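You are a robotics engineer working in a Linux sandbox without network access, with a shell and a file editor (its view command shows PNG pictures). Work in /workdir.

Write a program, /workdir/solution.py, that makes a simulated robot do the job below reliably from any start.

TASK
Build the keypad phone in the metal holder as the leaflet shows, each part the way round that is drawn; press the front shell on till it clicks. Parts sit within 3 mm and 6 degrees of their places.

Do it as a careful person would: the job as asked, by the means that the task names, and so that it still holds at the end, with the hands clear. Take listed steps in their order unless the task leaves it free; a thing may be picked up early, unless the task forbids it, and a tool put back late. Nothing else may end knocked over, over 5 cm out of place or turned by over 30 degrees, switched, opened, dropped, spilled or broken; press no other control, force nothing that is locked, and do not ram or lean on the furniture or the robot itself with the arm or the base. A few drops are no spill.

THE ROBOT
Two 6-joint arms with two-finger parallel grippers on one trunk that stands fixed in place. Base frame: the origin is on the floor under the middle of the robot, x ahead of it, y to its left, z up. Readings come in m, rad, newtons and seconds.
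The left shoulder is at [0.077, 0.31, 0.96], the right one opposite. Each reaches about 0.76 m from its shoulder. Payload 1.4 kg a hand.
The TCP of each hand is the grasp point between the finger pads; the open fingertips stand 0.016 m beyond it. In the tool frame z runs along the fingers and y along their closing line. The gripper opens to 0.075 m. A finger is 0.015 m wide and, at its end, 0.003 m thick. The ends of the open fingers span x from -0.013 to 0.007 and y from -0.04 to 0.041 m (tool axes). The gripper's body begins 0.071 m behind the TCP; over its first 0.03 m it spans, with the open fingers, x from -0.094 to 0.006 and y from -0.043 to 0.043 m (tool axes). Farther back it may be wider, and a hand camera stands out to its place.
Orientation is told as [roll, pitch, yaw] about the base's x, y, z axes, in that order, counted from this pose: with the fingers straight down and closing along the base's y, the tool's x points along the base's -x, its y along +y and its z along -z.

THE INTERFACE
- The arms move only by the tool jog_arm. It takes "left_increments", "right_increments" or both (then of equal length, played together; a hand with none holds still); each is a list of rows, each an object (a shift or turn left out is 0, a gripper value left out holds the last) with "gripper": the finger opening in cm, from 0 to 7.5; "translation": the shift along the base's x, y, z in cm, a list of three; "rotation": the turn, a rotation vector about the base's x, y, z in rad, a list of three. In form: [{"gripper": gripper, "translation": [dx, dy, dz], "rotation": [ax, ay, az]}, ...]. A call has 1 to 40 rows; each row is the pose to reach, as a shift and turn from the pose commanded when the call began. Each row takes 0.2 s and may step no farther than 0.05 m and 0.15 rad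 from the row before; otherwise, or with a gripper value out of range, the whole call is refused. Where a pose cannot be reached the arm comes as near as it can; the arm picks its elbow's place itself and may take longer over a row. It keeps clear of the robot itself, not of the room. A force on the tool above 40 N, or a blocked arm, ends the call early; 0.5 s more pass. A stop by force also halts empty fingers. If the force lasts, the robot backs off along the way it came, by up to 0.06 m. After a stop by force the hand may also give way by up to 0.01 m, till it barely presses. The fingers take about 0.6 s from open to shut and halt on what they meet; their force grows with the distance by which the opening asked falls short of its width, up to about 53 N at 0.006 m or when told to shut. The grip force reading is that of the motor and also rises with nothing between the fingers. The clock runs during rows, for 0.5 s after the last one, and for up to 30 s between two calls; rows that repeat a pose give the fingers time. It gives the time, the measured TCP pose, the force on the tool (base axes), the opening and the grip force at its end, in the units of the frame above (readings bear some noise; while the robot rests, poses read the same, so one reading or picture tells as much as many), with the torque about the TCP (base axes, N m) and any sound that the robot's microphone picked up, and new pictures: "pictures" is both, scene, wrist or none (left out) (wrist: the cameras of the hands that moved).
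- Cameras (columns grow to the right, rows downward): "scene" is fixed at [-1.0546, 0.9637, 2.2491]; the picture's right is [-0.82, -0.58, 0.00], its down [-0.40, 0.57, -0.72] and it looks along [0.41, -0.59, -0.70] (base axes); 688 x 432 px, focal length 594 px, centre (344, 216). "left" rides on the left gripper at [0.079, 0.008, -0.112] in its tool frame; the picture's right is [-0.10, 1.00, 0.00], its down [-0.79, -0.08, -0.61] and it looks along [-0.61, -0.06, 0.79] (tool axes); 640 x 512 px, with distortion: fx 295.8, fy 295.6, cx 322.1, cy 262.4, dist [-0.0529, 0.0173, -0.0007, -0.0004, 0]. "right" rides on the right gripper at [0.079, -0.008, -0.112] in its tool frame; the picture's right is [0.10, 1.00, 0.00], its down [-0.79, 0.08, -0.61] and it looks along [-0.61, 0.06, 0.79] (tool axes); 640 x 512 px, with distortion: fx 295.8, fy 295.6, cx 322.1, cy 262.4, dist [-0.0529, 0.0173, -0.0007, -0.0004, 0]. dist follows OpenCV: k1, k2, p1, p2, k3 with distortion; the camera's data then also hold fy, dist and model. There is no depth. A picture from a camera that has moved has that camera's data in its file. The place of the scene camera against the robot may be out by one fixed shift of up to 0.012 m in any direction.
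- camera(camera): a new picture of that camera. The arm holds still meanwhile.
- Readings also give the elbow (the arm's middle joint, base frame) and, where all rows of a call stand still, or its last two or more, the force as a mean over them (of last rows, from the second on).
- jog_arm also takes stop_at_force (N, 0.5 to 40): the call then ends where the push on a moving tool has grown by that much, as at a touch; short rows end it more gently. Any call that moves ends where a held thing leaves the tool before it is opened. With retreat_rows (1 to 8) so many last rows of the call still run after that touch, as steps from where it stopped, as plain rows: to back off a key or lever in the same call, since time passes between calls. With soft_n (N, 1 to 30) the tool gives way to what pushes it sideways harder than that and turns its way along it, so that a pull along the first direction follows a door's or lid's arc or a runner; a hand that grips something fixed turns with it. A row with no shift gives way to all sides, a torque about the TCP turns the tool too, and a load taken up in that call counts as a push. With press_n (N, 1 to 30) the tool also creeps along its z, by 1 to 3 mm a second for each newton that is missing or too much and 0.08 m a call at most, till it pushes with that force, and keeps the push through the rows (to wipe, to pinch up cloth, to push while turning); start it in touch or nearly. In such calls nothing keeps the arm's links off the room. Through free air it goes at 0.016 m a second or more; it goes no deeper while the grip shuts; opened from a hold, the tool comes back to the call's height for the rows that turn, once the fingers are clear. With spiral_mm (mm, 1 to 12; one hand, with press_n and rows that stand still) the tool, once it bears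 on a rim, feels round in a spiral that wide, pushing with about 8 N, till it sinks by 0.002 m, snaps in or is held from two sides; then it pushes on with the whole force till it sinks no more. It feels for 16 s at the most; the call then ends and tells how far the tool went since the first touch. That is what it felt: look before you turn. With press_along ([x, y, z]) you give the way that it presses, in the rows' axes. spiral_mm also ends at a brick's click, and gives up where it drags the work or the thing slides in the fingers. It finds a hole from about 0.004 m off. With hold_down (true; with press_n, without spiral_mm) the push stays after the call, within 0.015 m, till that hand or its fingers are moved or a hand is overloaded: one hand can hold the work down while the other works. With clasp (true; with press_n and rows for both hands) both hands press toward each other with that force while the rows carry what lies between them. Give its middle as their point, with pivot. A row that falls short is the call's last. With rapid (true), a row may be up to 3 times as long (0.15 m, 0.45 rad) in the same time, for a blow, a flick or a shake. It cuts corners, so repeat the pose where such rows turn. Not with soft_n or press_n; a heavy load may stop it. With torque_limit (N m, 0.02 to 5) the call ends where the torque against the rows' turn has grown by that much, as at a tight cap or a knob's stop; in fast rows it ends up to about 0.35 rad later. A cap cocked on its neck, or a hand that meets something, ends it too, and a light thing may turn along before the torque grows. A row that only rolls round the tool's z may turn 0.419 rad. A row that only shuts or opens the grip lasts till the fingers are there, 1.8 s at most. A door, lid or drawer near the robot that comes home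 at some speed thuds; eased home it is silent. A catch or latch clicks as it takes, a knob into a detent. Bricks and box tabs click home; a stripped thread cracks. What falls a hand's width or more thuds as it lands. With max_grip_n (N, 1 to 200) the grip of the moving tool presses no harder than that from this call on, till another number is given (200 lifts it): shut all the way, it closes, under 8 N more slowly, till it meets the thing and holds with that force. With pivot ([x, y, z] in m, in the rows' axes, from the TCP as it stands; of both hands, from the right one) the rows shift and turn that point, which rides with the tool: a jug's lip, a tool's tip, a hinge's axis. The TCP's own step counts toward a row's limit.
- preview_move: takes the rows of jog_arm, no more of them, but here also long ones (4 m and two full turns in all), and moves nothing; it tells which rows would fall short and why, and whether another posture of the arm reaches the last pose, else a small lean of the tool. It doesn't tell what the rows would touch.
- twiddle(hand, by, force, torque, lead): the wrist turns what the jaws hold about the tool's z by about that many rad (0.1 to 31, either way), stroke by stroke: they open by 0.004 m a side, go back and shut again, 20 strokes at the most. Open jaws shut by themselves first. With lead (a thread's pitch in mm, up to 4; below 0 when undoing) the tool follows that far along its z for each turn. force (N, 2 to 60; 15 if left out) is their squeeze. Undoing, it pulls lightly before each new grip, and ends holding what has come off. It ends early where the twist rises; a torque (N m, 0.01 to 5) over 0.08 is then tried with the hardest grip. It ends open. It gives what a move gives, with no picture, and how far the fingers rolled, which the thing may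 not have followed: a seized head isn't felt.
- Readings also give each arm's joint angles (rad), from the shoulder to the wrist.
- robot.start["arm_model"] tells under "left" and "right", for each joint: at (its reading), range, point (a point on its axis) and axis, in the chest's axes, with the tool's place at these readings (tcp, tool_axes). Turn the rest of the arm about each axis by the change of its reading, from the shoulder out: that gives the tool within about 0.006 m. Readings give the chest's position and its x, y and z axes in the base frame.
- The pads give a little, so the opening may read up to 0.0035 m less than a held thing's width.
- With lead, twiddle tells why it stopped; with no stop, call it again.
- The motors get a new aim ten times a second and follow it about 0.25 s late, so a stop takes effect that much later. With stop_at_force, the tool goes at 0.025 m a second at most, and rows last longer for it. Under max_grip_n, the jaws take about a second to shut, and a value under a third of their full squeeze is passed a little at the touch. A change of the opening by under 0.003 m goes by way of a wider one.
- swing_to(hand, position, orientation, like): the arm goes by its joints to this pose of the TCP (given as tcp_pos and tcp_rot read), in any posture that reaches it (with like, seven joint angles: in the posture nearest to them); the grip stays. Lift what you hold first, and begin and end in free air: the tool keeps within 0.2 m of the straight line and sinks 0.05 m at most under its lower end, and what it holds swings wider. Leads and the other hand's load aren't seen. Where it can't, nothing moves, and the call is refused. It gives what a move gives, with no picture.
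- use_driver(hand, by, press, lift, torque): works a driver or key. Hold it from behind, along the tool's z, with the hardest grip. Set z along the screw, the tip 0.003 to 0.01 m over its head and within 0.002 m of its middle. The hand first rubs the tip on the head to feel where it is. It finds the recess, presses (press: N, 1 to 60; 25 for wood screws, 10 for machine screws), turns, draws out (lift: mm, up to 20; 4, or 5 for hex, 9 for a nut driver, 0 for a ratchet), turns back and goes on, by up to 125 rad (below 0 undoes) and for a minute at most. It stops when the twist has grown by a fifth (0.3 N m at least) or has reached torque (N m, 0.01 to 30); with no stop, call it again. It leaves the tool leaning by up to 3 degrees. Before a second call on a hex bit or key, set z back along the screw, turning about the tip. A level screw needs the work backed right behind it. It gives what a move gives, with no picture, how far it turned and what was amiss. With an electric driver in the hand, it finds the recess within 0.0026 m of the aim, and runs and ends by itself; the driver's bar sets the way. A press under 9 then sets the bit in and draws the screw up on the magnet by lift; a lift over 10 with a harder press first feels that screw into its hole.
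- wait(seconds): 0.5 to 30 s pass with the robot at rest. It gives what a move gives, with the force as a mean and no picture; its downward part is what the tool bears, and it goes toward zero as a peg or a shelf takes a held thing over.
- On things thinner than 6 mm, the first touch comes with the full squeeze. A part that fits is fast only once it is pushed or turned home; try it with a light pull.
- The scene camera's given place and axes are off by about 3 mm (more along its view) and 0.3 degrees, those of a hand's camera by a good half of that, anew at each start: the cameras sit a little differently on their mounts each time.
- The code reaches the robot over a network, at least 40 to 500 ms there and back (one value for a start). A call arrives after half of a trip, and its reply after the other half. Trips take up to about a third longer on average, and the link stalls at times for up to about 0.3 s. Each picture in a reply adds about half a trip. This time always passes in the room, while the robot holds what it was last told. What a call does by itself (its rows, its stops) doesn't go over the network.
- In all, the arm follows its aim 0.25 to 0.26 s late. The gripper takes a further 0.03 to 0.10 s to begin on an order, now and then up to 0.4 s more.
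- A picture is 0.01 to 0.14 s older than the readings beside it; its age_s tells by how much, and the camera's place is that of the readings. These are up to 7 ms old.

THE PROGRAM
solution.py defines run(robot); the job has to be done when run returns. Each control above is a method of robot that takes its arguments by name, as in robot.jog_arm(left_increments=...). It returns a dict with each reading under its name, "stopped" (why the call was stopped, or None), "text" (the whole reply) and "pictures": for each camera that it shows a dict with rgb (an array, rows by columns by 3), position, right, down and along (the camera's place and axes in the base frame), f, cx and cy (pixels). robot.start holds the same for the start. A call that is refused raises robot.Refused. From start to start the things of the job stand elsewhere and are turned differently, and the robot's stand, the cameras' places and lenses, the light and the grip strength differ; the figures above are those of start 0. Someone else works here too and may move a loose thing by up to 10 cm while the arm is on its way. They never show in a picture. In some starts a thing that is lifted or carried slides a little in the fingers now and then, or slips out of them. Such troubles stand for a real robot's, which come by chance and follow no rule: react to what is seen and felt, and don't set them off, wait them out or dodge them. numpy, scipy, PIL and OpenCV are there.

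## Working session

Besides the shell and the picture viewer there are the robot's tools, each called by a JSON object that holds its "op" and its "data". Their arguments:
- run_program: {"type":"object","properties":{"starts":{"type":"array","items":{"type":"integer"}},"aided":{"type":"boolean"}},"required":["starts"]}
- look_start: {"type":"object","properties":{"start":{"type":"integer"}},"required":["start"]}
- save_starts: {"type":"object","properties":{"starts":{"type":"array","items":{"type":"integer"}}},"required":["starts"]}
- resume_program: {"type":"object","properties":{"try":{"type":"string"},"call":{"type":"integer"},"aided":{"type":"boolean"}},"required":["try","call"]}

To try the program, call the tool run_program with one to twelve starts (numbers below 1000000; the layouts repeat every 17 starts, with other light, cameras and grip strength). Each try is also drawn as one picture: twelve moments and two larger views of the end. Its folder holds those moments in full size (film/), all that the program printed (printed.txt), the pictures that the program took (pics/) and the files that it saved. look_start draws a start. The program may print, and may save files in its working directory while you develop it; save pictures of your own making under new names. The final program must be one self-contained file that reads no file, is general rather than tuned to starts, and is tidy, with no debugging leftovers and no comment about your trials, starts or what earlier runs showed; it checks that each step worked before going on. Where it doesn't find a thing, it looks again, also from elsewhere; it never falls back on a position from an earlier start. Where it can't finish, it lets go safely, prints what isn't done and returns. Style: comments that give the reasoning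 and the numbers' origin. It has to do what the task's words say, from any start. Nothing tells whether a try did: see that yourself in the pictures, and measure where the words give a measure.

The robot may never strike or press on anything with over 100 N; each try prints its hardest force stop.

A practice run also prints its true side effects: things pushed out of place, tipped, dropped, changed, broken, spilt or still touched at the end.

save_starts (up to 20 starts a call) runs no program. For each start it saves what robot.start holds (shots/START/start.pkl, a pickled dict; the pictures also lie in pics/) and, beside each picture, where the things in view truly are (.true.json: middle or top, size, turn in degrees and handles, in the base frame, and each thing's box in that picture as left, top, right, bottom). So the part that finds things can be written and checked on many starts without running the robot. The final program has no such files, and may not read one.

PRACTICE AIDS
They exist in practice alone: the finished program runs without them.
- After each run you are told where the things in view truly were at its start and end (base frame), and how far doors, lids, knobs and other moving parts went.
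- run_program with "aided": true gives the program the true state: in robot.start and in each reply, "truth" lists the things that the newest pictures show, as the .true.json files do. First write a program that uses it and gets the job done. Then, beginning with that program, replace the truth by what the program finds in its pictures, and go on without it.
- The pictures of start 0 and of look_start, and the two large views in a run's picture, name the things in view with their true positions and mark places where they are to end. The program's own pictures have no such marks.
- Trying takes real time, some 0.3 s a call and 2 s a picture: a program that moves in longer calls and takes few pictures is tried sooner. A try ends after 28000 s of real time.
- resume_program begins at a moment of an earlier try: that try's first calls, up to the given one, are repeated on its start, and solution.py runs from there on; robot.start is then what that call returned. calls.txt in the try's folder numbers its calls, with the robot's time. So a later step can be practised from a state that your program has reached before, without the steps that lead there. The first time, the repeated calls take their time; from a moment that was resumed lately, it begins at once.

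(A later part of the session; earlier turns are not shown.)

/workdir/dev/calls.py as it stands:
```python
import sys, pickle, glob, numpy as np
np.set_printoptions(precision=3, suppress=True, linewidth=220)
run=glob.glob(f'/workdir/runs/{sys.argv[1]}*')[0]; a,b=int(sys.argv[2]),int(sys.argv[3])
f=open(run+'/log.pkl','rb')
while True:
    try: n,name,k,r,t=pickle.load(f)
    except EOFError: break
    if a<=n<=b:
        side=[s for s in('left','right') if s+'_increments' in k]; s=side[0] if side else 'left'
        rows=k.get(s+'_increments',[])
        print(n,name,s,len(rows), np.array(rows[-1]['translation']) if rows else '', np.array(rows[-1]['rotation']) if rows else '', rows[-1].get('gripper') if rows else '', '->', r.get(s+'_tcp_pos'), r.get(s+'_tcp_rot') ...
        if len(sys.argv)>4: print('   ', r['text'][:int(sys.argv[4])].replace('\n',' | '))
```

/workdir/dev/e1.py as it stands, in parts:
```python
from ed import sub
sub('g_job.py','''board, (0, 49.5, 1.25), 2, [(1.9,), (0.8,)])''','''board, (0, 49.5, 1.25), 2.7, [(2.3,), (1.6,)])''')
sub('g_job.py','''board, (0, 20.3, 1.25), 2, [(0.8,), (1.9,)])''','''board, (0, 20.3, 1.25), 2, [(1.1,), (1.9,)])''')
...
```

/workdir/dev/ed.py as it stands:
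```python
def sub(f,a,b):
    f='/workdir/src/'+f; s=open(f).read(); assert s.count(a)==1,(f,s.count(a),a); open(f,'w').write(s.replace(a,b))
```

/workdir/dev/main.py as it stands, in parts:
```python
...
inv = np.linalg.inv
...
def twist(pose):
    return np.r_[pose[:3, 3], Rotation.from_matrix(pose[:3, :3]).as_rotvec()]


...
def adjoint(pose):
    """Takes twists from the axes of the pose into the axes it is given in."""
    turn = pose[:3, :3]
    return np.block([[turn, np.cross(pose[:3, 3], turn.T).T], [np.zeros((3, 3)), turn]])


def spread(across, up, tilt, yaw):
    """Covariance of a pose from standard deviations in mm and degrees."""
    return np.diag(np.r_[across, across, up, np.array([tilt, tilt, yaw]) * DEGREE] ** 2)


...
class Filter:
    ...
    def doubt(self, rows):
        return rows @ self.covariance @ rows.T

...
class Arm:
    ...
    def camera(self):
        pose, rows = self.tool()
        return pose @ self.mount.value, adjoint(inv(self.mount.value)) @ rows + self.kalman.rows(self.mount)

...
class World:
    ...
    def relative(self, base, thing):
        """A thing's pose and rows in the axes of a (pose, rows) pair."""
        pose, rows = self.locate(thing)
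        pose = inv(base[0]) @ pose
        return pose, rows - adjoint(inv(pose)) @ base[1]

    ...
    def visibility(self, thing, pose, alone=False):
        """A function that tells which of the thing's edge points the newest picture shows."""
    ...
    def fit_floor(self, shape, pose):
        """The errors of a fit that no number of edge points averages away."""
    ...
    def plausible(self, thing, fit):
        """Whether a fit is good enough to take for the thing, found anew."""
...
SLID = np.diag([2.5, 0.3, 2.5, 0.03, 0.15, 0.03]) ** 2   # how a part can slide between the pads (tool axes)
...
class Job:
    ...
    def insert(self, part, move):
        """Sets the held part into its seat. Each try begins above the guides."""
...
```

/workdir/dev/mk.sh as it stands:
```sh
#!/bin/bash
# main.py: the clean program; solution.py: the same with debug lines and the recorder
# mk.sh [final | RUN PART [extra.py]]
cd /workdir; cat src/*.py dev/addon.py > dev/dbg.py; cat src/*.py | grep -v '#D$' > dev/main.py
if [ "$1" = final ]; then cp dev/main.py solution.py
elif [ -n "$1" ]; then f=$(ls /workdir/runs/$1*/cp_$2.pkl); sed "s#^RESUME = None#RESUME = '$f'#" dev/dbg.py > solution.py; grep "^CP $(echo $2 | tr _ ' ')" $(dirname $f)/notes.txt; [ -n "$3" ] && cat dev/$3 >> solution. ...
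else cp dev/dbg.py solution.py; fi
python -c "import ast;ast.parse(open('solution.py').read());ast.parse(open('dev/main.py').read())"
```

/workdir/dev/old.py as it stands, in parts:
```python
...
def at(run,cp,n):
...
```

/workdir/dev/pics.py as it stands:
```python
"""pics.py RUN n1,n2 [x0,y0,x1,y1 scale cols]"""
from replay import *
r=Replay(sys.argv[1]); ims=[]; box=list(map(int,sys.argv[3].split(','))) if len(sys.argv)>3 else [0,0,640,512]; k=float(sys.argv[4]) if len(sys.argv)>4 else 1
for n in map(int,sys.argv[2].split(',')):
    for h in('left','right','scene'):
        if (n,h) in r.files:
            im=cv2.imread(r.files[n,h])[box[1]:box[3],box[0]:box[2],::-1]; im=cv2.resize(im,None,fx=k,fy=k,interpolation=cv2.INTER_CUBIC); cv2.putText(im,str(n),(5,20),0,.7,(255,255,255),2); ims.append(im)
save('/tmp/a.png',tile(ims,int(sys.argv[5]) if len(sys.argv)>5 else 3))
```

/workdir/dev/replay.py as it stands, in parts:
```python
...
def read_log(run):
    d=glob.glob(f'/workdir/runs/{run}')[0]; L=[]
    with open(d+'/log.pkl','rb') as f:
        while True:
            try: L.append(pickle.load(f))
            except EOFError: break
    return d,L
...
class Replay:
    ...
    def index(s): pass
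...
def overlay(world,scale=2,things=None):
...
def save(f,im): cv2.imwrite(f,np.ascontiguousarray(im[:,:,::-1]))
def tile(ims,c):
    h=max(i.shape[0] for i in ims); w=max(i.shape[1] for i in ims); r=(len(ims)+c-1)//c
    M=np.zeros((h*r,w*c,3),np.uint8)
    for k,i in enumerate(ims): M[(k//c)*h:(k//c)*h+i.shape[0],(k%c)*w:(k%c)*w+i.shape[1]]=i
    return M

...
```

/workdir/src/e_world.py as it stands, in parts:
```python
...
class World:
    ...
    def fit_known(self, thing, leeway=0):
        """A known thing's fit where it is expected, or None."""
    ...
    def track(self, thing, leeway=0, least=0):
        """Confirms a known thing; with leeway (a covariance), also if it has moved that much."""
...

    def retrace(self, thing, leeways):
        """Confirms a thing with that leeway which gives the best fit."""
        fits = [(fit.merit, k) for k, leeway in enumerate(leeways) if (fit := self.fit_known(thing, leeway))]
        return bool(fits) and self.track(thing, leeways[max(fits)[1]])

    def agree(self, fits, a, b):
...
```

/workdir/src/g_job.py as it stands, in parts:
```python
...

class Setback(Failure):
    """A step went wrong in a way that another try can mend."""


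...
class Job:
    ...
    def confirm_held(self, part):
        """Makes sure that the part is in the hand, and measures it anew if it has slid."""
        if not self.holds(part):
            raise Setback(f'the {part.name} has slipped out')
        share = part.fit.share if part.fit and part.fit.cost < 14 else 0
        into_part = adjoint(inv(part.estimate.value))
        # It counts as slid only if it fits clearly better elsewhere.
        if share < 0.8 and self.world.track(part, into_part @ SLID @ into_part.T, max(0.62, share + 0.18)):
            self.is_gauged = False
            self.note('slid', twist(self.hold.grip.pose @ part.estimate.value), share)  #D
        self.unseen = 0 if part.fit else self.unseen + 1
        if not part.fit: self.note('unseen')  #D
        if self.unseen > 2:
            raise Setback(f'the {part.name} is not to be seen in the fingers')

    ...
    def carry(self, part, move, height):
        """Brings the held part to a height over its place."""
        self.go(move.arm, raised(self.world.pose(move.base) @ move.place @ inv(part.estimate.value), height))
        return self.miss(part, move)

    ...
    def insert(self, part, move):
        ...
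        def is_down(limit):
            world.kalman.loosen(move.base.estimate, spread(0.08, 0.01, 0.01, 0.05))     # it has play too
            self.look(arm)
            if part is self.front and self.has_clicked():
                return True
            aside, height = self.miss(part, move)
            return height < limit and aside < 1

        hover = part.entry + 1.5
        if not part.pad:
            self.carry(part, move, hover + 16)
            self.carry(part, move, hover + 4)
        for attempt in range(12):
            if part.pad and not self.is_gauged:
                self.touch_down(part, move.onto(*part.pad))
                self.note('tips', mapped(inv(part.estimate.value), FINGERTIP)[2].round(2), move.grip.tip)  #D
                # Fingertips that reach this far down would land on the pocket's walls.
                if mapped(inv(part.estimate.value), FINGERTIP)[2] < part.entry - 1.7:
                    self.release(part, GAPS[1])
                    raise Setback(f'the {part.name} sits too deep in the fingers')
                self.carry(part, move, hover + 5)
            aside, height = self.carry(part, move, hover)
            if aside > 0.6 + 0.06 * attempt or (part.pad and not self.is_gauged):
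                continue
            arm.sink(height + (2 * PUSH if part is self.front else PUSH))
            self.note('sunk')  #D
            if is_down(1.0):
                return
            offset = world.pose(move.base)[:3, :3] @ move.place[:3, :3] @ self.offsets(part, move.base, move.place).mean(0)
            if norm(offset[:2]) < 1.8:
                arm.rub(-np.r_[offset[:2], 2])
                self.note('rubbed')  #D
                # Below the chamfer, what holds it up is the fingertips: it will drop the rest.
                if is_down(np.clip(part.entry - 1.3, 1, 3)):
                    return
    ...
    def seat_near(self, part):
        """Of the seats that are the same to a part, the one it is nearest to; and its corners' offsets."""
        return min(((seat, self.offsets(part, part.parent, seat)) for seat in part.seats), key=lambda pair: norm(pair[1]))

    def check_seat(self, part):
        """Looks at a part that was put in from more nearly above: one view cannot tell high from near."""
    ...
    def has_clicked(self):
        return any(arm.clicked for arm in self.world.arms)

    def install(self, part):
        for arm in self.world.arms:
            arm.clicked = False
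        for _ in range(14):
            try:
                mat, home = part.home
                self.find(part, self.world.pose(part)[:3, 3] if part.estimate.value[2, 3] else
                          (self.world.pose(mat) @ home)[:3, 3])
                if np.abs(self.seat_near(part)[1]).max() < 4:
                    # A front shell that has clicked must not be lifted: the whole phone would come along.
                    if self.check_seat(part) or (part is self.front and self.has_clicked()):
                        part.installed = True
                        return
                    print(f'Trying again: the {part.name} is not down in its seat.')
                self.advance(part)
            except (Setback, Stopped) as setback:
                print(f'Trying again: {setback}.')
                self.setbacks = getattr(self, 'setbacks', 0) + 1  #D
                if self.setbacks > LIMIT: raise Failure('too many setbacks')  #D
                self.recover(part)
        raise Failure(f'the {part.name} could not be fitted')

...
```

```bash
cd /workdir/dev && rm -f /tmp/a.png; python pics.py 037_start92 375,376,377,378,379,382 0,100,640,512 1 2; python calls.py 037_start92 375 384 0 | cut -c1-200 | grep -v "^ *$"; grep -n "heard" /workdir/runs/037_start92/calls.txt | head; python - <<'E'
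from replay import *
d,L=read_log('037_start92')
for l in L:
    if 'heard' in l[3].get('text',''): t=l[3]['text']; i=t.index('heard'); print(l[0],t[i:i+80].replace('\n',' | '))
E
```

```text
375 jog_arm left 11 [-0.063 -0.049 -1.127] [-0.003 -0.    -0.007] None -> [0.4506, 0.1262, 0.7942] [-0.078, -0.16, 0.049] [0.375, 0.749, 0.0, 1.539, 0.675, 1.566, 0.419] None
376 jog_arm left 12 [-0.056 -0.021 -0.46 ] [ 0.001 -0.001 -0.   ] None -> [0.4488, 0.1266, 0.7874] [-0.082, -0.16, 0.049] [0.374, 0.754, 0.0, 1.559, 0.649, 1.562, 0.417] None
377 jog_arm left 14 [ 0.051 -0.008  0.075] [ 0.001 -0.001  0.001] None -> [0.4486, 0.1256, 0.7885] [-0.079, -0.162, 0.049] [0.377, 0.752, 0.0, 1.557, 0.653, 1.566, 0.421] None
378 jog_arm left 14 [0.041 0.021 0.015] [-0.    -0.001  0.   ] None -> [0.4503, 0.1264, 0.7894] [-0.079, -0.166, 0.047] [0.375, 0.752, 0.0, 1.553, 0.653, 1.567, 0.417] None
379 jog_arm left 8 [ 0.     0.    -1.879] [ 0.  0. -0.] None -> [0.4495, 0.1258, 0.7825] [-0.079, -0.164, 0.047] [0.377, 0.764, 0.0, 1.56, 0.634, 1.566, 0.417] None
380 jog_arm left 3 [0.064 0.05  0.884] [ 0.001 -0.004 -0.001] None -> [0.4499, 0.1263, 0.7834] [-0.079, -0.164, 0.049] [0.375, 0.764, 0.0, 1.56, 0.637, 1.566, 0.417] None
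381 jog_arm left 2 [0. 0. 0.] [-0. -0.  0.] 6.0600000000000005 -> [0.4505, 0.1261, 0.7818] [-0.082, -0.171, 0.049] [0.375, 0.764, 0.0, 1.567, 0.62, 1.566, 0.417] None
382 jog_arm left 5 [0.255 0.031 3.563] [-0.004 -0.016  0.001] None -> [0.4507, 0.1264, 0.8085] [-0.08, -0.17, 0.047] [0.375, 0.717, 0.0, 1.532, 0.705, 1.566, 0.417] None
383 preview_move left 2 [-0.768  0.048 -3.27 ] [ 0.008 -0.077  0.004] None -> None None None None
384 preview_move left 2 [-0.753  0.042 -3.78 ] [ 0.009 -0.074  0.006] None -> None None None None
379 heard: snap
```

View /tmp/a.png

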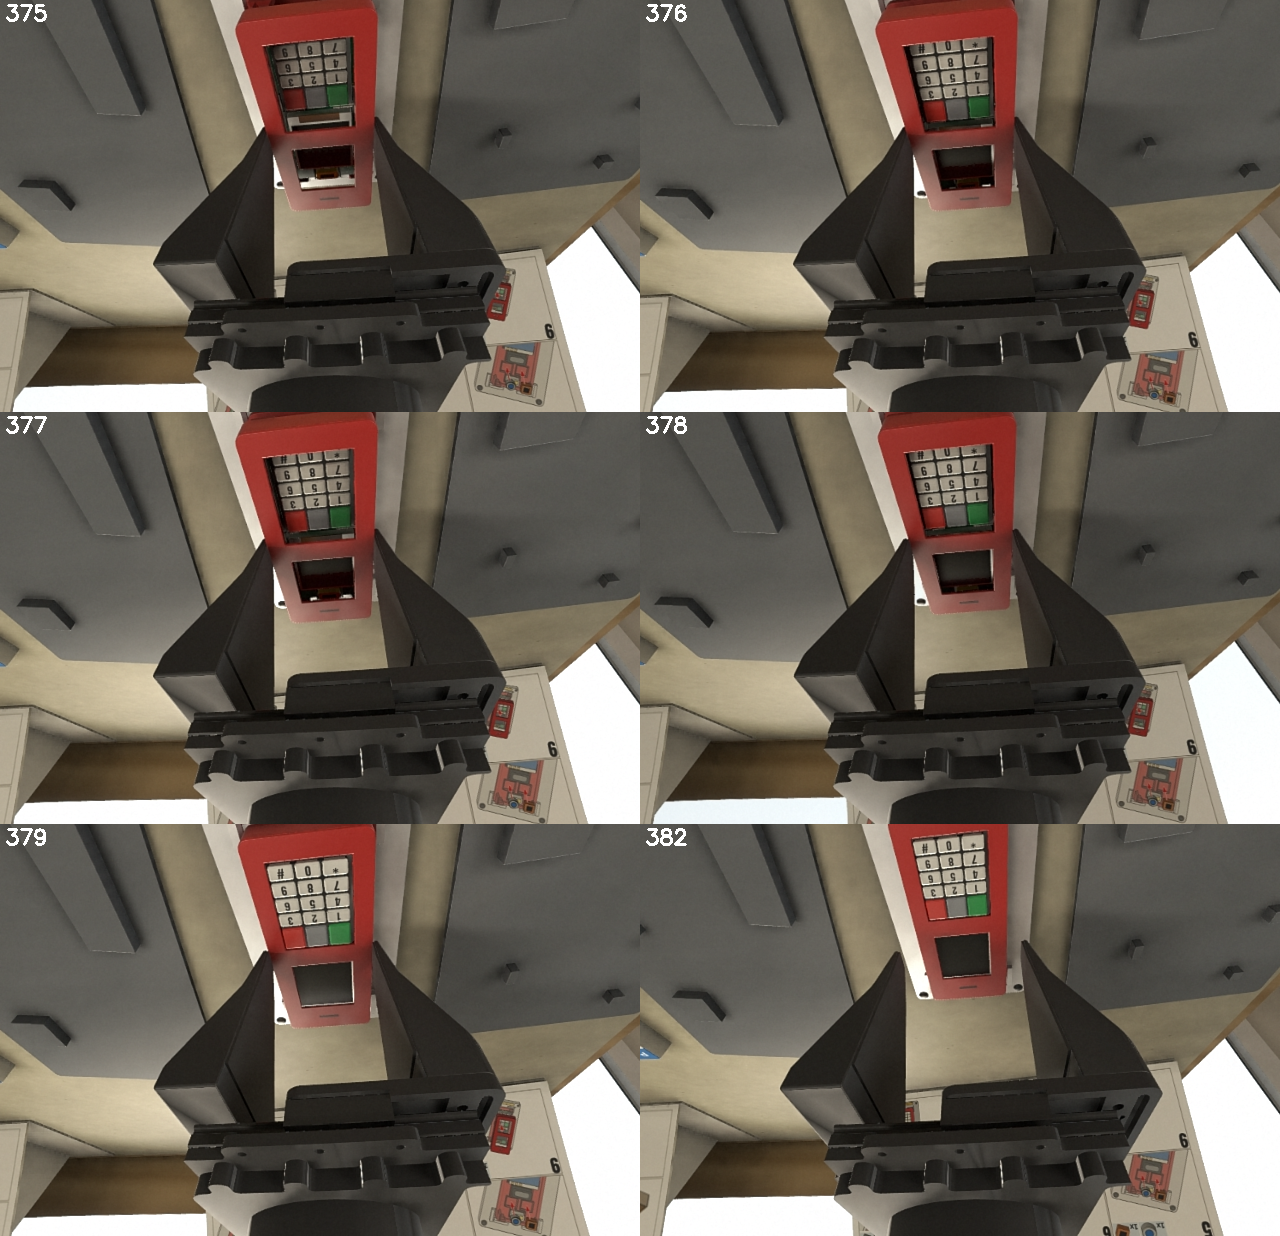

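```bash
cd /workdir/dev && cat ../src/c_vision.py
```

```text
# --------------------------------------------------------------------------
# Pictures: finding shapes and fitting them.
# --------------------------------------------------------------------------

WORK_AREA = (170, 720, -340, 380)    # x and y between which things are sought


def sample(image, pixels):
    grid = pixels.reshape(len(pixels), -1, 2).astype(np.float32)
    values = cv2.remap(image, grid[..., 0], grid[..., 1], cv2.INTER_LINEAR,
                       borderMode=cv2.BORDER_REPLICATE)
    return values.reshape(*pixels.shape[:-1], -1)


def contrast(change, shape, which, lenient):
    """How well changes of log colour, inward across edges, agree with their cues.

    In the fingers' shadow a light thing may be darker than its ground, so
    with lenient any change counts at an outline, though for less.
    """
    agreement = (change * shape.cues[which][:, None]).sum(2)
    if not (lenient or shape.is_small):
        return agreement
    return np.maximum(agreement, 0.35 * norm(change, axis=2) * (shape.group[which] == 0)[:, None])


class Fit:
    """A shape's pose in the camera's axes, and what the edges say about it."""

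    def __init__(self, pose, shape, shown, found, weights, pull, cost):
        self.pose = pose
        self.shown, self.found = shown, found    # indices of edge points
        self.weights, self.pull = weights, pull  # normal equations of a twist from the pose
        self.cost = cost                         # squared sigmas from the expected pose
        self.share = len(found) / len(shown)
        totals = np.bincount(shape.group[shown], minlength=len(shape.groups))
        hits = np.bincount(shape.group[found], minlength=len(shape.groups))
        self.shares = {name: hit / total for name, hit, total in zip(shape.groups, hits, totals)
                       if total >= 4}
        self.merit = len(found) - 0.5 * len(shown) - 0.25 * cost


class Picture:
    def __init__(self, data):
        self.rgb = data['rgb'].astype(np.float32)
        self.log = np.log(self.rgb + 20)         # the 20 keeps noise in the dark small
        self.focal = np.array([data['f'], data.get('fy', data['f'])])
        self.centre = np.array([data['cx'], data['cy']])
        self.distortion = data.get('dist', np.zeros(5))
        self.limit = np.array(self.rgb.shape[1::-1])
        self.slopes = {}

    def project(self, points):
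        k1, k2, p1, p2, k3 = self.distortion
        depth = np.maximum(points[..., 2], 1.0)
        x, y = np.clip(points[..., 0] / depth, -2, 2), np.clip(points[..., 1] / depth, -2, 2)
        r = x * x + y * y
        return self.centre + self.focal * np.stack(
            [x * k + 2 * p1 * x * y + p2 * (r + 2 * x * x),
             y * k + 2 * p2 * x * y + p1 * (r + 2 * y * y)], -1)

    def covers(self, points):
        pixels = self.project(points)
        return ((pixels > 6) & (pixels < self.limit - 7)).all(-1) & (points[..., 2] > 30)

    def edges(self, shape, pose, which):
        """Pixels of edge points, their outward normals, and pixels moved per twist."""
        points = shape.points[which]
        pixels = self.project(mapped(pose, points))
        rate = np.stack([self.project(mapped(pose, points + 0.01 * axis)) - pixels
                         for axis in np.eye(3)], -1) / 0.01
        normals = (rate @ shape.tangents[which][..., None])[:, ::-1, 0] * [1, -1]
        normals /= norm(normals, axis=1, keepdims=True)
        outward = (rate @ shape.outward[which][..., None])[..., 0]
        normals *= np.where((normals * outward).sum(1, keepdims=True) < 0, -1, 1)
        return pixels, normals, np.concatenate([rate, np.cross(points[:, None], rate)], -1)

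    def match(self, shape, pose, which, reach, lenient):
        """Seeks each edge along its normal, up to reach pixels away."""
        pixels, normals, _ = self.edges(shape, pose, which)
        offsets = np.arange(-reach - 2.5, reach + 2.6, 0.5)
        line = pixels[:, None] + offsets[:, None] * normals[:, None]
        beside = normals[:, None, ::-1] * [1, -1]
        profile = sum(sample(self.rgb, line + k * beside) for k in (-1, 0, 1)) / 3
        logs = np.log(profile + 20)
        drop, offsets = contrast(logs[:, 3:-7] - logs[:, 7:-3], shape, which, lenient), offsets[5:-5]
        nearness = np.exp(-0.5 * (offsets / (0.9 * reach)) ** 2)
        best = (np.minimum(drop, 0.5 + 0.2 * drop) * nearness).argmax(1)
        rows = np.arange(len(best))
        strength = drop[rows, best]
        # The cue picks the edge; its exact place is the steepest change of the
        # plain colours, since logarithms would pull it to the darker side.
        window = profile[rows[:, None], best[:, None] + np.arange(11)]
        difference = window[:, 1:3].mean(1) - window[:, 8:10].mean(1)
        level = (window * difference[:, None]).sum(2)
        slope = level[:, :-2] - level[:, 2:]
        peak = slope[:, 2:7].argmax(1) + 2
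        a, b, c = (slope[rows, peak + k] for k in (-1, 0, 1))
        fraction = np.clip(0.5 * (a - c) / np.minimum(a - 2 * b + c, -1e-6), -1, 1)
        targets = pixels + normals * (offsets[best] + 0.5 * (peak - 4 + fraction))[:, None]
        good = (strength > 0.07) & (b >= a) & (b >= c)      # grain gives about 0.02
        return which[good], targets[good], np.minimum(1, strength[good] / 0.25)

    def slope(self, blur):
        if blur not in self.slopes:
            smooth = cv2.GaussianBlur(self.log, (0, 0), blur)
            self.slopes[blur] = [cv2.Sobel(smooth, cv2.CV_32F, *order) * blur / 8
                                 for order in ((1, 0), (0, 1))]
        return self.slopes[blur]

    def scan(self, shape, pose, which, doubt, lenient):
        """Tries a grid of poses within three sigmas; gives the best few and the grid's step."""
        which = which[::max(1, len(which) // 70)]
        pixels, normals, rate = self.edges(shape, pose, which)
        root = np.linalg.cholesky(doubt)
        effect = (normals[:, None] @ rate)[:, 0] @ root / math.sqrt(len(which))
        _, sizes, axes = np.linalg.svd(effect, full_matrices=False)
        step = 1.0
        while np.prod(2 * np.floor(3 * sizes / step) + 1) > 6000:
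            step *= 1.15
        steps = [np.arange(-n, n + 1) for n in np.floor(3 * sizes / step)]
        grid = np.stack(np.meshgrid(*steps), -1).reshape(-1, len(sizes))
        sigmas = grid * step / np.maximum(sizes, 1e-9)
        near = norm(sigmas, axis=1) < 4
        grid, sigmas = grid[near], sigmas[near]
        twists = sigmas @ axes @ root.T
        moved = pixels[:, None] + (rate @ twists.T).transpose(0, 2, 1)
        slopes = self.slope(1 if step < 2.2 else 2 if step < 4.5 else 4)
        change = -sum(sample(slopes[k], moved) * normals[:, k, None, None] for k in (0, 1))
        score = np.tanh(contrast(change, shape, which, lenient) / 0.05).mean(0) - 0.004 * (sigmas ** 2).sum(1)
        poses = []
        while len(poses) < 3 and score.max() > -1:
            best = score.argmax()
            poses.append(pose @ motion(twists[best]))
            score[norm(grid - grid[best], axis=1) < 2.5] = -2
        return poses, step

    def refine(self, shape, pose, expected, doubt, visible, reach, lenient):
        """Robust least squares on the edges, held by the expected pose."""
        stiffness = inv(doubt)
        for reach in [r for r in (9, 6, 4, 3) if r <= reach] + [2, 1.5]:
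            shown = visible(pose)
            if len(shown) < 8:
                return None
            which, targets, strength = self.match(shape, pose, shown, reach, lenient)
            if len(which) < 6:
                return None
            for last in (False, False, True):
                pixels, normals, rate = self.edges(shape, pose, which)
                errors = ((targets - pixels) * normals).sum(1)
                # Blur and shading make a group of edges look too wide or too
                # narrow as a whole, by some 0.25 px: one more unknown each.
                rows = np.c_[(normals[:, None] @ rate)[:, 0],
                             shape.group[which][:, None] == np.arange(len(shape.groups))]
                trust = strength / (1 + (errors / max(0.45, reach / 3.5)) ** 2) ** 1.5 / 0.4 ** 2
                matrix, vector = rows.T @ (rows * trust[:, None]), rows.T @ (trust * errors)
                coupling = matrix[:6, 6:] @ inv(matrix[6:, 6:] + np.eye(len(shape.groups)) / 0.25 ** 2)
                weights = matrix[:6, :6] - coupling @ matrix[6:, :6]
                pull = vector[:6] - coupling @ vector[6:]
                away = twist(inv(expected) @ pose)
                if not last:
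                    pose = pose @ motion(np.linalg.solve(weights + stiffness, pull - stiffness @ away))
        found = which[np.abs(errors) < 0.75]
        return Fit(pose, shape, shown, found, weights, pull, away @ stiffness @ away)

    def fit(self, shape, expected, doubt, visible, scope=None, lenient=False):
        """The best fit near the expected pose, or None. Scope narrows the first scan."""
        shown = visible(expected)
        if len(shown) < 8:
            return None
        starts, step = self.scan(shape, expected, shown, doubt if scope is None else scope, lenient)
        best = None
        for start in starts:
            fit = self.refine(shape, start, expected, doubt, visible, 1.5 * step + 1.5, lenient)
            if fit and (best is None or fit.merit > best.merit):
                best = fit
            if best and best.share > 0.8:
                break
        return best

    def proposals(self, shape, camera, height, blocked):
        """Level poses at which the shape's top matches the picture, seen from above."""
        radius = norm(shape.size[:2]) / 2
        cell = float(np.clip(radius / 22, 1.0, 6.0))
        span = 1.3 * (camera[2, 3] - height) + 80         # farther out the view is too slanting
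        xs, ys = (np.arange(max(WORK_AREA[2 * k], camera[k, 3] - span),
                            min(WORK_AREA[2 * k + 1], camera[k, 3] + span), cell) for k in (0, 1))
        if min(len(xs), len(ys)) < 8:
            return []
        plane = np.stack([*np.meshgrid(xs, ys), np.full((len(ys), len(xs)), height + shape.size[2])], -1)
        points = mapped(inv(camera), plane)
        pixels = self.project(points)
        free = self.covers(points) & (sample(blocked, pixels)[..., 0] < 0.5)
        plan = sample(cv2.GaussianBlur(self.log, (0, 0), 0.5 * cell), pixels)
        half = int(radius / cell) + 2

        @functools.cache
        def field(cue):
            """Direction in which the cue falls, fading out where it hardly does."""
            level = cv2.GaussianBlur((plan @ cue).astype(np.float32), (0, 0), 0.7)
            slope = np.stack([cv2.Sobel(level, cv2.CV_32F, *order) / 8 for order in ((1, 0), (0, 1))])
            return -slope * free / np.sqrt((slope ** 2).sum(0) + 0.04 ** 2)

        @functools.cache
        def agreement(cue, sixteenth, lenient):
            def squared(cue, angle):
                cosine = field(cue)[0] * math.cos(angle) + field(cue)[1] * math.sin(angle)
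                return cosine * np.abs(cosine)
            angle = sixteenth * math.pi / 8
            value = squared(cue, angle)
            if lenient:      # an edge of either sign counts, and one that runs across counts against
                value = 0.4 * value + 0.3 * sum(np.abs(squared(other, angle)) - np.abs(squared(other, angle + math.pi / 2))
                                                for other in (CUES['light'], CUES['red']))
            return np.pad(value, half).astype(np.float32)

        top = np.flatnonzero(shape.kind != FOOT)
        top = top[np.linspace(0, len(top) - 1, min(len(top), 110)).astype(int)]
        # Steps of yaw that move the corners by two cells.
        yaws = np.linspace(0, math.tau / shape.turns,
                           math.ceil(math.pi * radius / cell / shape.turns), endpoint=False)
        best, best_yaw = np.full(free.shape, -1.0), np.zeros(free.shape)
        for yaw in yaws:
            spots = np.round(mapped(flat(yaw=yaw), shape.points[top]) / cell + half).astype(int)
            angles = np.arctan2(shape.outward[top, 1], shape.outward[top, 0]) + yaw
            score = np.zeros(free.shape, np.float32)
            for (column, row, _), cue, angle, group in zip(spots, shape.cues[top], angles, shape.group[top]):
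                values = agreement(tuple(cue), round(angle * 8 / math.pi) % 16, shape.is_small and group == 0)
                score += values[row:row + len(ys), column:column + len(xs)]
            score /= len(top)
            best_yaw[score > best] = yaw
            best = np.maximum(best, score)
        poses = []
        # A large thing may be half covered, and any long edge matches a part of it.
        while len(poses) < 4 + min(radius, 90) / 5 and best.max() > 0.08:
            row, column = np.unravel_index(best.argmax(), best.shape)
            poses.append(flat(xs[column], ys[row], height, best_yaw[row, column]))
            cv2.circle(best, (int(column), int(row)), 4, -1, -1)
        return poses
```

```bash
cd /workdir/dev && git -C /workdir status 2>/dev/null | head -3; cat old.py; grep -c "unseen" ../runs/0[23]*/notes.txt | grep -v ":0"; grep -h "\] slid" ../runs/0[23]*/notes.txt | cut -d'|' -f1 | cut -c1-100 | tail -50
```

```text
"""at(run, cp, n): replays with the run's own code up to the look of call n and gives (module, job)"""
import sys,io,contextlib,importlib.util; from replay import *
def at(run,cp,n):
    r=Replay(run); spec=importlib.util.spec_from_file_location('own',r.d+'/solution.py'); m=importlib.util.module_from_spec(spec); spec.loader.exec_module(m)
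    job=m.load_state(r,f'{r.d}/cp_{cp}.pkl') if cp else m.Job(r); o=m.Job.look
    def look(s,arm):
        o(s,arm)
        if r.n>=n: raise End('done')
    m.Job.look=look; m.LIMIT=99; m.restore=lambda j:job; m.Job.withdraw=lambda s:None
    try:
        with contextlib.redirect_stdout(io.StringIO()): m._run(r)
    except End as e: print(e, r.n)
    m.Job.look=o
    return m,job
../runs/021_start20/notes.txt:6
../runs/023_start23/notes.txt:3
../runs/024_start35/notes.txt:1
../runs/024_start38/notes.txt:1
../runs/024_start40/notes.txt:1
../runs/025_start58/notes.txt:1
../runs/026_start69/notes.txt:1
../runs/027_start76/notes.txt:1
../runs/037_start92/notes.txt:1
../runs/037_start97/notes.txt:1
../runs/038_start33/notes.txt:1
../runs/038_start37/notes.txt:2
[173 493s l] slid [ 0.12  1.62  1.32  0.05 -0.01 -0.  ] 0.6129032258064516 
[260 732s l] slid [ 0.07 -0.79  2.7   0.01  0.01  0.  ] 0 
[157 534s l] slid [ 0.4   0.09  0.54  0.01 -0.02 -0.01] 0.546875 
[107 331s l] slid [ 0.13 -0.97  0.68 -0.11 -0.01 -0.  ] 0.5789473684210527 
[111 347s l] slid [ 0.1   0.86  0.81  0.02 -0.01  0.01] 0 
[138 427s l] slid [ 0.03 -1.54  0.95 -0.1  -0.   -0.  ] 0.6705882352941176 
[167 514s l] slid [-0.01  1.62  1.44  0.01 -0.    0.  ] 0.41025641025641024 
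[194 591s l] slid [-0.73  0.14 -0.06  0.01 -0.03  0.  ] 0 
[236 699s r] slid [ 0.14  0.1  -0.9  -0.06 -0.01  0.01] 0 
[39 101s l] slid [-0.12 -0.35  0.6  -0.01 -0.03 -0.  ] 0 
[464 1156s r] slid [ 0.11  0.6   4.53  0.   -0.   -0.  ] 0 
[163 481s r] slid [ 0.02  0.02  1.   -0.02  0.   -0.  ] 0 
[143 440s l] slid [-0.08  0.76 -1.54  0.06  0.   -0.  ] 0 
[151 471s l] slid [ 0.11  1.74 -1.27  0.16  0.    0.01] 0.5217391304347826 
[200 617s l] slid [ 0.    0.69 -0.23  0.01  0.   -0.  ] 0.5945945945945946 
[222 681s l] slid [-0.94  0.2  -0.39  0.01  0.03  0.  ] 0 
[111 347s r] slid [ 0.29  1.61  0.5   0.14 -0.01 -0.01] 0 
[116 366s r] slid [ 0.28  0.16  0.43  0.01 -0.02 -0.01] 0.5882352941176471 
[138 423s r] slid [ 0.24  1.17  0.56  0.13 -0.02 -0.  ] 0 
[141 436s r] slid [ 0.29 -1.65  1.02 -0.01 -0.02 -0.01] 0.6052631578947368 
[146 453s r] slid [ 0.17  2.11 -0.21  0.15 -0.02 -0.05] 0 
[344 1018s r] slid [ 0.12 -0.81  0.49  0.04 -0.   -0.  ] 0 
[122 375s l] slid [-0.02 -0.21  0.75 -0.1   0.    0.  ] 0.39285714285714285 
[147 450s l] slid [-0.15 -0.03 -0.58 -0.01 -0.    0.  ] 0 
[220 659s r] slid [ 0.49  0.04 -0.47 -0.   -0.05  0.  ] 0 
[239 712s r] slid [ 0.02 -1.06  0.28 -0.01 -0.   -0.  ] 0 
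[275 804s r] slid [ 0.06  0.04 -4.82 -0.04 -0.   -0.  ] 0 
[135 447s l] slid [ 0.07  1.1   0.82  0.13 -0.   -0.  ] 0.6470588235294118 
[245 644s l] slid [-0.02 -0.11  1.24 -0.02  0.    0.  ] 0 
[268 690s l] slid [ 0.01 -0.11 -0.1   0.01 -0.    0.  ] 0.5918367346938775 
[27 86s r] slid [-0.11  0.89  2.    0.05 -0.04  0.01] 0 
[93 272s l] slid [ 0.08 -0.63 -1.17 -0.02 -0.   -0.01] 0 
[108 302s l] slid [-0.24 -3.53 -0.23 -0.33  0.01  0.  ] 0.37142857142857144 
[111 312s l] slid [ 0.25  1.61  1.46 -0.04 -0.01  0.02] 0.45098039215686275 
[155 433s l] slid [-0.06  0.52 -1.52 -0.    0.01  0.01] 0 
[385 1030s r] slid [-0.01 -1.66 -2.64 -0.02  0.   -0.  ] 0 
[58 186s l] slid [ 0.2   0.18 -0.85  0.01 -0.01  0.  ] 0 
[59 190s l] slid [ 0.15  0.12 -0.77 -0.01 -0.01  0.  ] 0 
[138 386s l] slid [ 0.34  2.03  0.06  0.07 -0.01  0.02] 0 
[148 425s l] slid [ 0.28  0.21  0.06 -0.01 -0.02  0.03] 0.45161290322580644 
[218 632s l] slid [ 0.05  0.12  0.94  0.01 -0.07 -0.  ] 0 
[268 779s l] slid [ 0.07  1.21  1.15  0.09 -0.    0.  ] 0 
[271 791s l] slid [ 0.03 -1.65 -0.02 -0.1   0.   -0.  ] 0.6363636363636364 
[45 139s l] slid [ 0.21  1.33 16.75  0.26 -0.03 -0.  ] 0 
[65 194s l] slid [ 0.86  2.66 15.17  0.26 -0.04 -0.01] 0 
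[33 119s r] slid [ 0.01 -1.42  1.26 -0.11  0.02  0.  ] 0 
[36 128s r] slid [ 0.04 -1.39  1.22 -0.13  0.02  0.  ] 0 
[30 117s r] slid [-0.13  0.42  2.07  0.05 -0.03  0.01] 0 
[155 528s l] slid [-0.91  0.13 -0.32  0.01 -0.03 -0.  ] 0 
[197 656s r] slid [ 0.07 -1.62 -0.72 -0.13 -0.   -0.  ] 0.7142857142857143 
```

```bash
cd /workdir/dev && cat > /tmp/t2.py <<'E'
import sys; sys.path.insert(0,'/workdir/dev')
from old import *
m,job=at('037_start92','front_shell',378)
w=job.world; p=job.front
into=m.adjoint(m.inv(p.estimate.value)); 
for sc in (1,1.5,2.5):
    lee=into@m.SLID@into.T*sc**2
    expected, rows = w.relative(w.arm.camera(), p); doubt=w.kalman.doubt(rows)+lee
    fit=w.picture.fit(p.shape,expected,doubt+w.fit_floor(p.shape,expected),w.visibility(p,expected),lenient=True)
    print(sc,fit.share,fit.cost,fit.shares,len(fit.shown),w.plausible(p,fit),np.trace(doubt[:2,:2]), m.twist(m.inv(expected)@fit.pose), m.inv(into)@m.twist(m.inv(expected)@fit.pose))
E
python /tmp/t2.py
```

```text
resumed 0.0 1035.1 [-95.9 143.7 152.8]
done 378
1 0.5819209039548022 12.585703332847595 {'outline': np.float64(0.6946564885496184), 'screen window': np.float64(0.0), 'key window': np.float64(0.0), 'slot': np.float64(0.8571428571428571)} 177 False 19.496499165374132 [ 0.07  3.87 -7.43 -0.05  0.   -0.  ] [-3.73 -0.11  8.04 -0.    0.05  0.  ]
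1.5 0.4756756756756757 2.4659424721571606 {'outline': np.float64(0.5755395683453237), 'screen window': np.float64(0.0), 'key window': np.float64(0.0), 'slot': np.float64(0.5714285714285714)} 185 False 43.84844398540223 [ 0.06 -3.93 -4.04  0.    0.01 -0.01] [ 4.62 -0.19  3.3  -0.   -0.    0.01]
2.5 0.5932203389830508 2.5873382681613872 {'outline': np.float64(0.7099236641221374), 'screen window': np.float64(0.0), 'key window': np.float64(0.0), 'slot': np.float64(0.8571428571428571)} 177 False 121.77466740949215 [ 0.03  4.96 -7.95 -0.06  0.   -0.  ] [-4.86 -0.04  8.76 -0.    0.06  0.  ]
```

```bash
cd /workdir/dev && cat > /tmp/t2.py <<'E'
import sys; sys.path.insert(0,'/workdir/dev')
from old import *
ims=[]
for n in (373,374,377,378):
    m,job=at('037_start92','front_shell',n)
    w=job.world; p=job.front
    print(n,p.fit and p.fit.shares)
    ims.append(overlay(w,3,[p])[150:1050,600:1300])
save('/tmp/a.png',tile(ims,4)[::1,::1])
E
rm -f /tmp/a.png; python /tmp/t2.py
```

```text
resumed 0.0 1035.1 [-95.9 143.7 152.8]
done 373
373 {'outline': np.float64(0.9716312056737588), 'screen window': np.float64(0.9333333333333333), 'key window': np.float64(0.9411764705882353), 'slot': np.float64(0.9285714285714286)}
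resumed 0.0 1035.1 [-95.9 143.7 152.8]
done 374
374 {'outline': np.float64(0.8571428571428571), 'screen window': np.float64(0.2), 'key window': np.float64(0.7647058823529411), 'slot': np.float64(0.7857142857142857)}
resumed 0.0 1035.1 [-95.9 143.7 152.8]
done 377
377 {'outline': np.float64(0.9361702127659575), 'screen window': np.float64(0.4666666666666667), 'key window': np.float64(0.5294117647058824), 'slot': np.float64(0.7142857142857143)}
resumed 0.0 1035.1 [-95.9 143.7 152.8]
done 378
378 None
```

View /tmp/a.png

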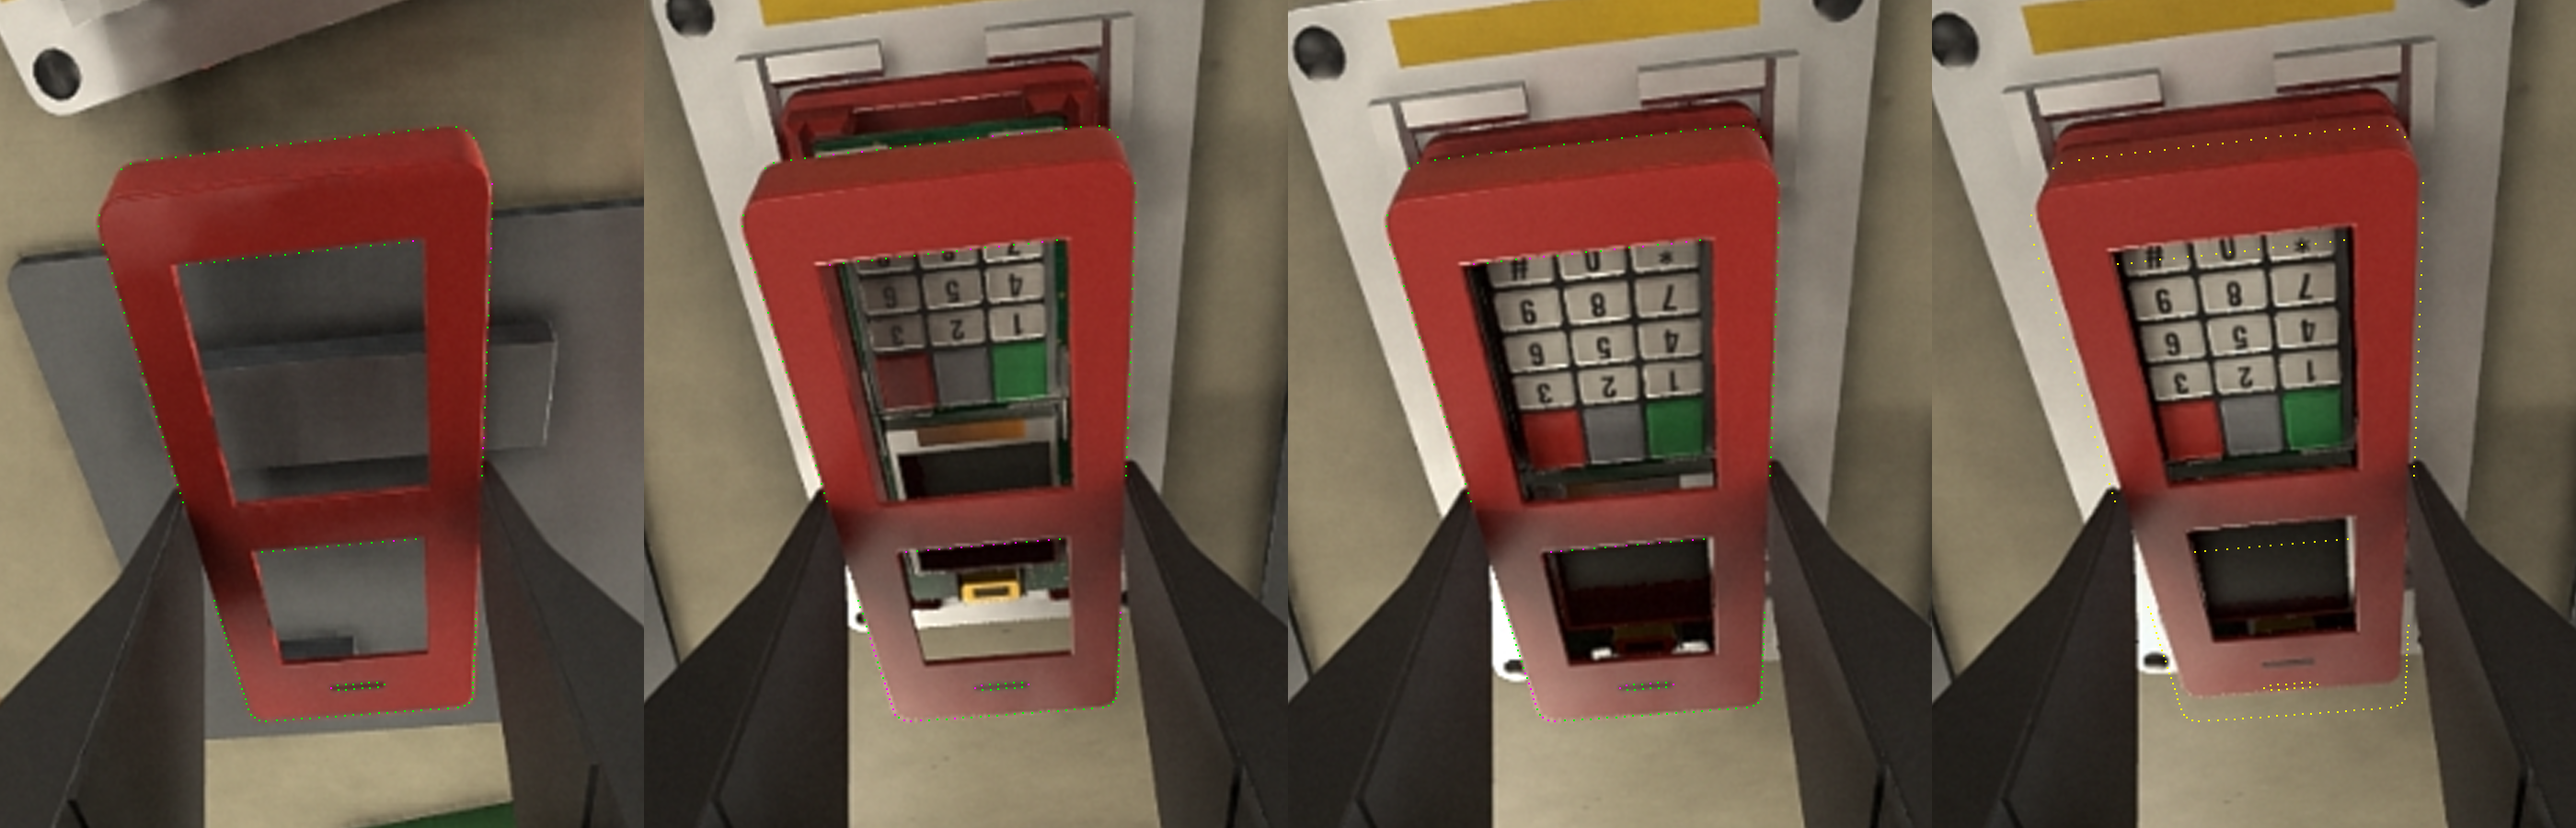

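```bash
cd /workdir/dev && python - <<'E'
from ed import sub
sub('e_world.py','''    def retrace(self, thing, leeways):
        """Confirms a thing with that leeway which gives the best fit."""
        fits = [(fit.merit, k) for k, leeway in enumerate(leeways) if (fit := self.fit_known(thing, leeway))]
        return bool(fits) and self.track(thing, leeways[max(fits)[1]])
''','''    def retrace(self, thing, leeways, least=0):
        """Confirms a thing with that leeway which gives the best fit."""
        fits = [(fit.merit, k) for k, leeway in enumerate(leeways) if (fit := self.fit_known(thing, leeway))]
        return bool(fits) and self.track(thing, leeways[max(fits)[1]], least)
''')
sub('g_job.py','''self.world.track(part, into_part @ SLID @ into_part.T, max(0.62, share + 0.18)):''','''self.world.retrace(part, (into_part @ SLID @ into_part.T, SUNK), max(0.62, share + 0.18)):''')
sub('g_job.py','''

class Setback''','''SUNK = spread(0.2, 3, 0.2, 0.1)          # and its likeliest slide, straight down: a search that narrow is finer


class Setback''')
sub('g_job.py','''                if np.abs(self.seat_near(part)[1]).max() < 4:
                    # A front shell that has clicked must not be lifted: the whole phone would come along.
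                    if self.check_seat(part) or (part is self.front and self.has_clicked()):
''','''                # A front shell that has clicked must not be lifted: the whole phone would come along.
                is_caught = part is self.front and self.has_clicked()
                if is_caught or np.abs(self.seat_near(part)[1]).max() < 4:
                    if self.check_seat(part) or is_caught:
''')
sub('g_job.py','''            aside, height = self.carry(part, move, hover)
            if aside > 0.6''','''            aside, height = self.carry(part, move, hover)
            if not part.fit and not has_risen:       # if it has slid, that may show against another ground
                has_risen = True
                self.carry(part, move, hover + 16)
                continue
            if aside > 0.6''')
sub('g_job.py','''        hover = part.entry + 1.5
''','''        hover, has_risen = part.entry + 1.5, False
''')
E
bash mk.sh; cat > /tmp/t2.py <<'E'
import sys; sys.path.insert(0,'/workdir/dev')
from old import *
m,job=at('037_start92','front_shell',378)
w=job.world; p=job.front
fit=w.fit_known(p,m.spread(0.2,3,0.2,0.1)); print(fit and (fit.share,fit.shares,fit.cost))
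lee=m.spread(0.2,3,0.2,0.1)
expected, rows = w.relative(w.arm.camera(), p); doubt=w.kalman.doubt(rows)+lee
fit=w.picture.fit(p.shape,expected,doubt+w.fit_floor(p.shape,expected),w.visibility(p,expected),lenient=True)
print(fit.share,fit.cost,fit.shares,len(fit.shown),w.plausible(p,fit),np.trace(doubt[:2,:2]), m.twist(m.inv(expected)@fit.pose))
E
python /tmp/t2.py; cd ..; for f in $(grep -l "not where it was\|has moved" runs/0[123]*/notes.txt); do echo $f $(grep "Trying" $f | sed 's/Trying again: //; s/; the commanded.*//; s/stopped in row [0-9]* (.* hand): //' | uniq | tr '\n' ' ' | cut -c1-260); done
```

```text
resumed 0.0 1035.1 [-95.9 143.7 152.8]
done 378
(0.8216216216216217, {'outline': np.float64(0.8489208633093526), 'screen window': np.float64(0.6), 'key window': np.float64(0.8235294117647058), 'slot': np.float64(0.7857142857142857)}, np.float64(23.02914227497069))
0.8216216216216217 23.02914227497069 {'outline': np.float64(0.8489208633093526), 'screen window': np.float64(0.6), 'key window': np.float64(0.8235294117647058), 'slot': np.float64(0.7857142857142857)} 185 False 0.09494330935165195 [ 0.   -0.28 -5.7  -0.02 -0.   -0.  ]
runs/013_start26/notes.txt the rear shell does not go into its place. the held thing left the tool the rear shell is not where it was. no grip on the battery takes it to its seat.
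runs/014_start17/notes.txt the fingers did not close on the rear shell. the battery is not where it was.
runs/018_start23/notes.txt the torch has slid in the fingers. the torch is not where it was.
runs/020_start16/notes.txt the rear shell is not where it was.
runs/021_start16/notes.txt the fingers do not get down around the rear shell. the main board has come up with the rear shell. the rear shell is not where it was. the held thing left the tool the rear shell is not where it was. the held thing left the tool the rear shell is not where it
runs/023_start18/notes.txt the torch has slid in the fingers. the loudspeaker is not down in its seat. the loudspeaker is not where it was.
runs/023_start21/notes.txt the rear camera is not where it was.
runs/023_start23/notes.txt the earpiece has slid in the fingers. the earpiece is not where it was.
runs/023_start24/notes.txt the rear camera is not where it was.
runs/024_start35/notes.txt the rear shell is not where it was. the battery is not down in its seat. the earpiece does not go into its place. the display has moved. no grip on the keypad takes it to its seat. the keypad is not where it was.
runs/024_start40/notes.txt the main board is not down in its seat. the display is not where it was.
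runs/024_start41/notes.txt the keypad is not where it was.
runs/025_start51/notes.txt the left arm cannot reach. the fingers did not close on the rear shell. the torch does not go into its place. the torch is not where it was.
runs/027_start78/notes.txt the held thing left the tool the battery is not where it was. the loudspeaker is not down in its seat. the loudspeaker has slid in the fingers.
runs/029_start115/notes.txt the display is not where it was.
runs/029_start91/notes.txt the held thing left the tool the battery is not where it was. the motor sits too deep in the fingers. the earpiece sits too deep in the fingers.
runs/037_start90/notes.txt the torch has slid in the fingers. the held thing left the tool the keypad is not where it was. the keypad is not down in its seat.
runs/037_start92/notes.txt the earpiece sits too deep in the fingers. the front shell is not where it was.
runs/037_start97/notes.txt the held thing left the tool the battery is not where it was. the held thing left the tool the battery is not where it was. the battery has moved.
runs/038_start33/notes.txt the held thing left the tool the rear shell is not where it was. the main board has come up with the rear shell. the rear shell is not where it was. the main board has come up with the rear shell.
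```

```bash
cd /workdir/dev && python - <<'E'
from ed import sub
sub('g_job.py','SUNK = spread(0.2, 3, 0.2, 0.1) ','SUNK = spread(0.3, 3, 0.8, 0.2) ')
E
cd ..; for p in "024_start35 rear.shell" "029_start115 display" "024_start40 display" "024_start41 keypad" "023_start21 rear.camera" "023_start24 rear.camera" "014_start17 battery" "020_start16 rear.shell"; do set -- $p; echo "== $1"; grep "found $2\|the $2 is not where" runs/$1/notes.txt | cut -d'{' -f1 | cut -c1-110 | head -5; done
```

```text
== 024_start35
[3 10s l] found rear shell [502.37  42.71 747.73] 99.6 6.3 
[29 90s l] found rear shell [516.56  48.29 754.06] 103.8 0.5 
Trying again: the rear shell is not where it was.
== 029_start115
[208 574s l] found display [ 223.4  -219.72  751.34] 87.7 0.3 
Trying again: the display is not where it was.
[243 607s r] found display [ 223.49 -218.65  752.33] 87.9 0.2 
== 024_start40
[14 70s r] found display [ 286.12 -142.12  752.46] 82.5 0.5 
[507 1471s l] found display [ 330.16 -146.51  745.62] -164.6 0.2 
Trying again: the display is not where it was.
[539 1560s l] found display [ 330.48 -147.85  745.33] -164.1 0.3 
Trying again: the display is not where it was.
== 024_start41
[16 65s r] found keypad [ 519.58 -101.48  750.32] -101.2 2.0 
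Trying again: the keypad is not where it was.
[326 953s r] found keypad [521.57 -98.74 753.42] -100.9 0.6 
Trying again: the keypad is not where it was.
[333 974s r] found keypad [521.69 -98.55 753.14] -100.8 0.7 
== 023_start21
[8 34s l] found rear camera [414.77 230.13 752.18] -2.5 0.4 
Trying again: the rear camera is not where it was.
== 023_start24
[5 21s l] found rear camera [471.86 330.58 752.2 ] 3.9 0.4 
Trying again: the rear camera is not where it was.
== 014_start17
[3 10s l] found battery [399.44 188.52 756.52] -3.5 0.7 
[79 233s l] found battery [383.39 182.45 752.67] 88.4 0.6 
Trying again: the battery is not where it was.
<run_path>.Setback: the battery is not where it was
== 020_start16
[3 12s l] found rear shell [ 460.2  -126.36  746.28] -178.8 1.9 
Trying again: the rear shell is not where it was.
```

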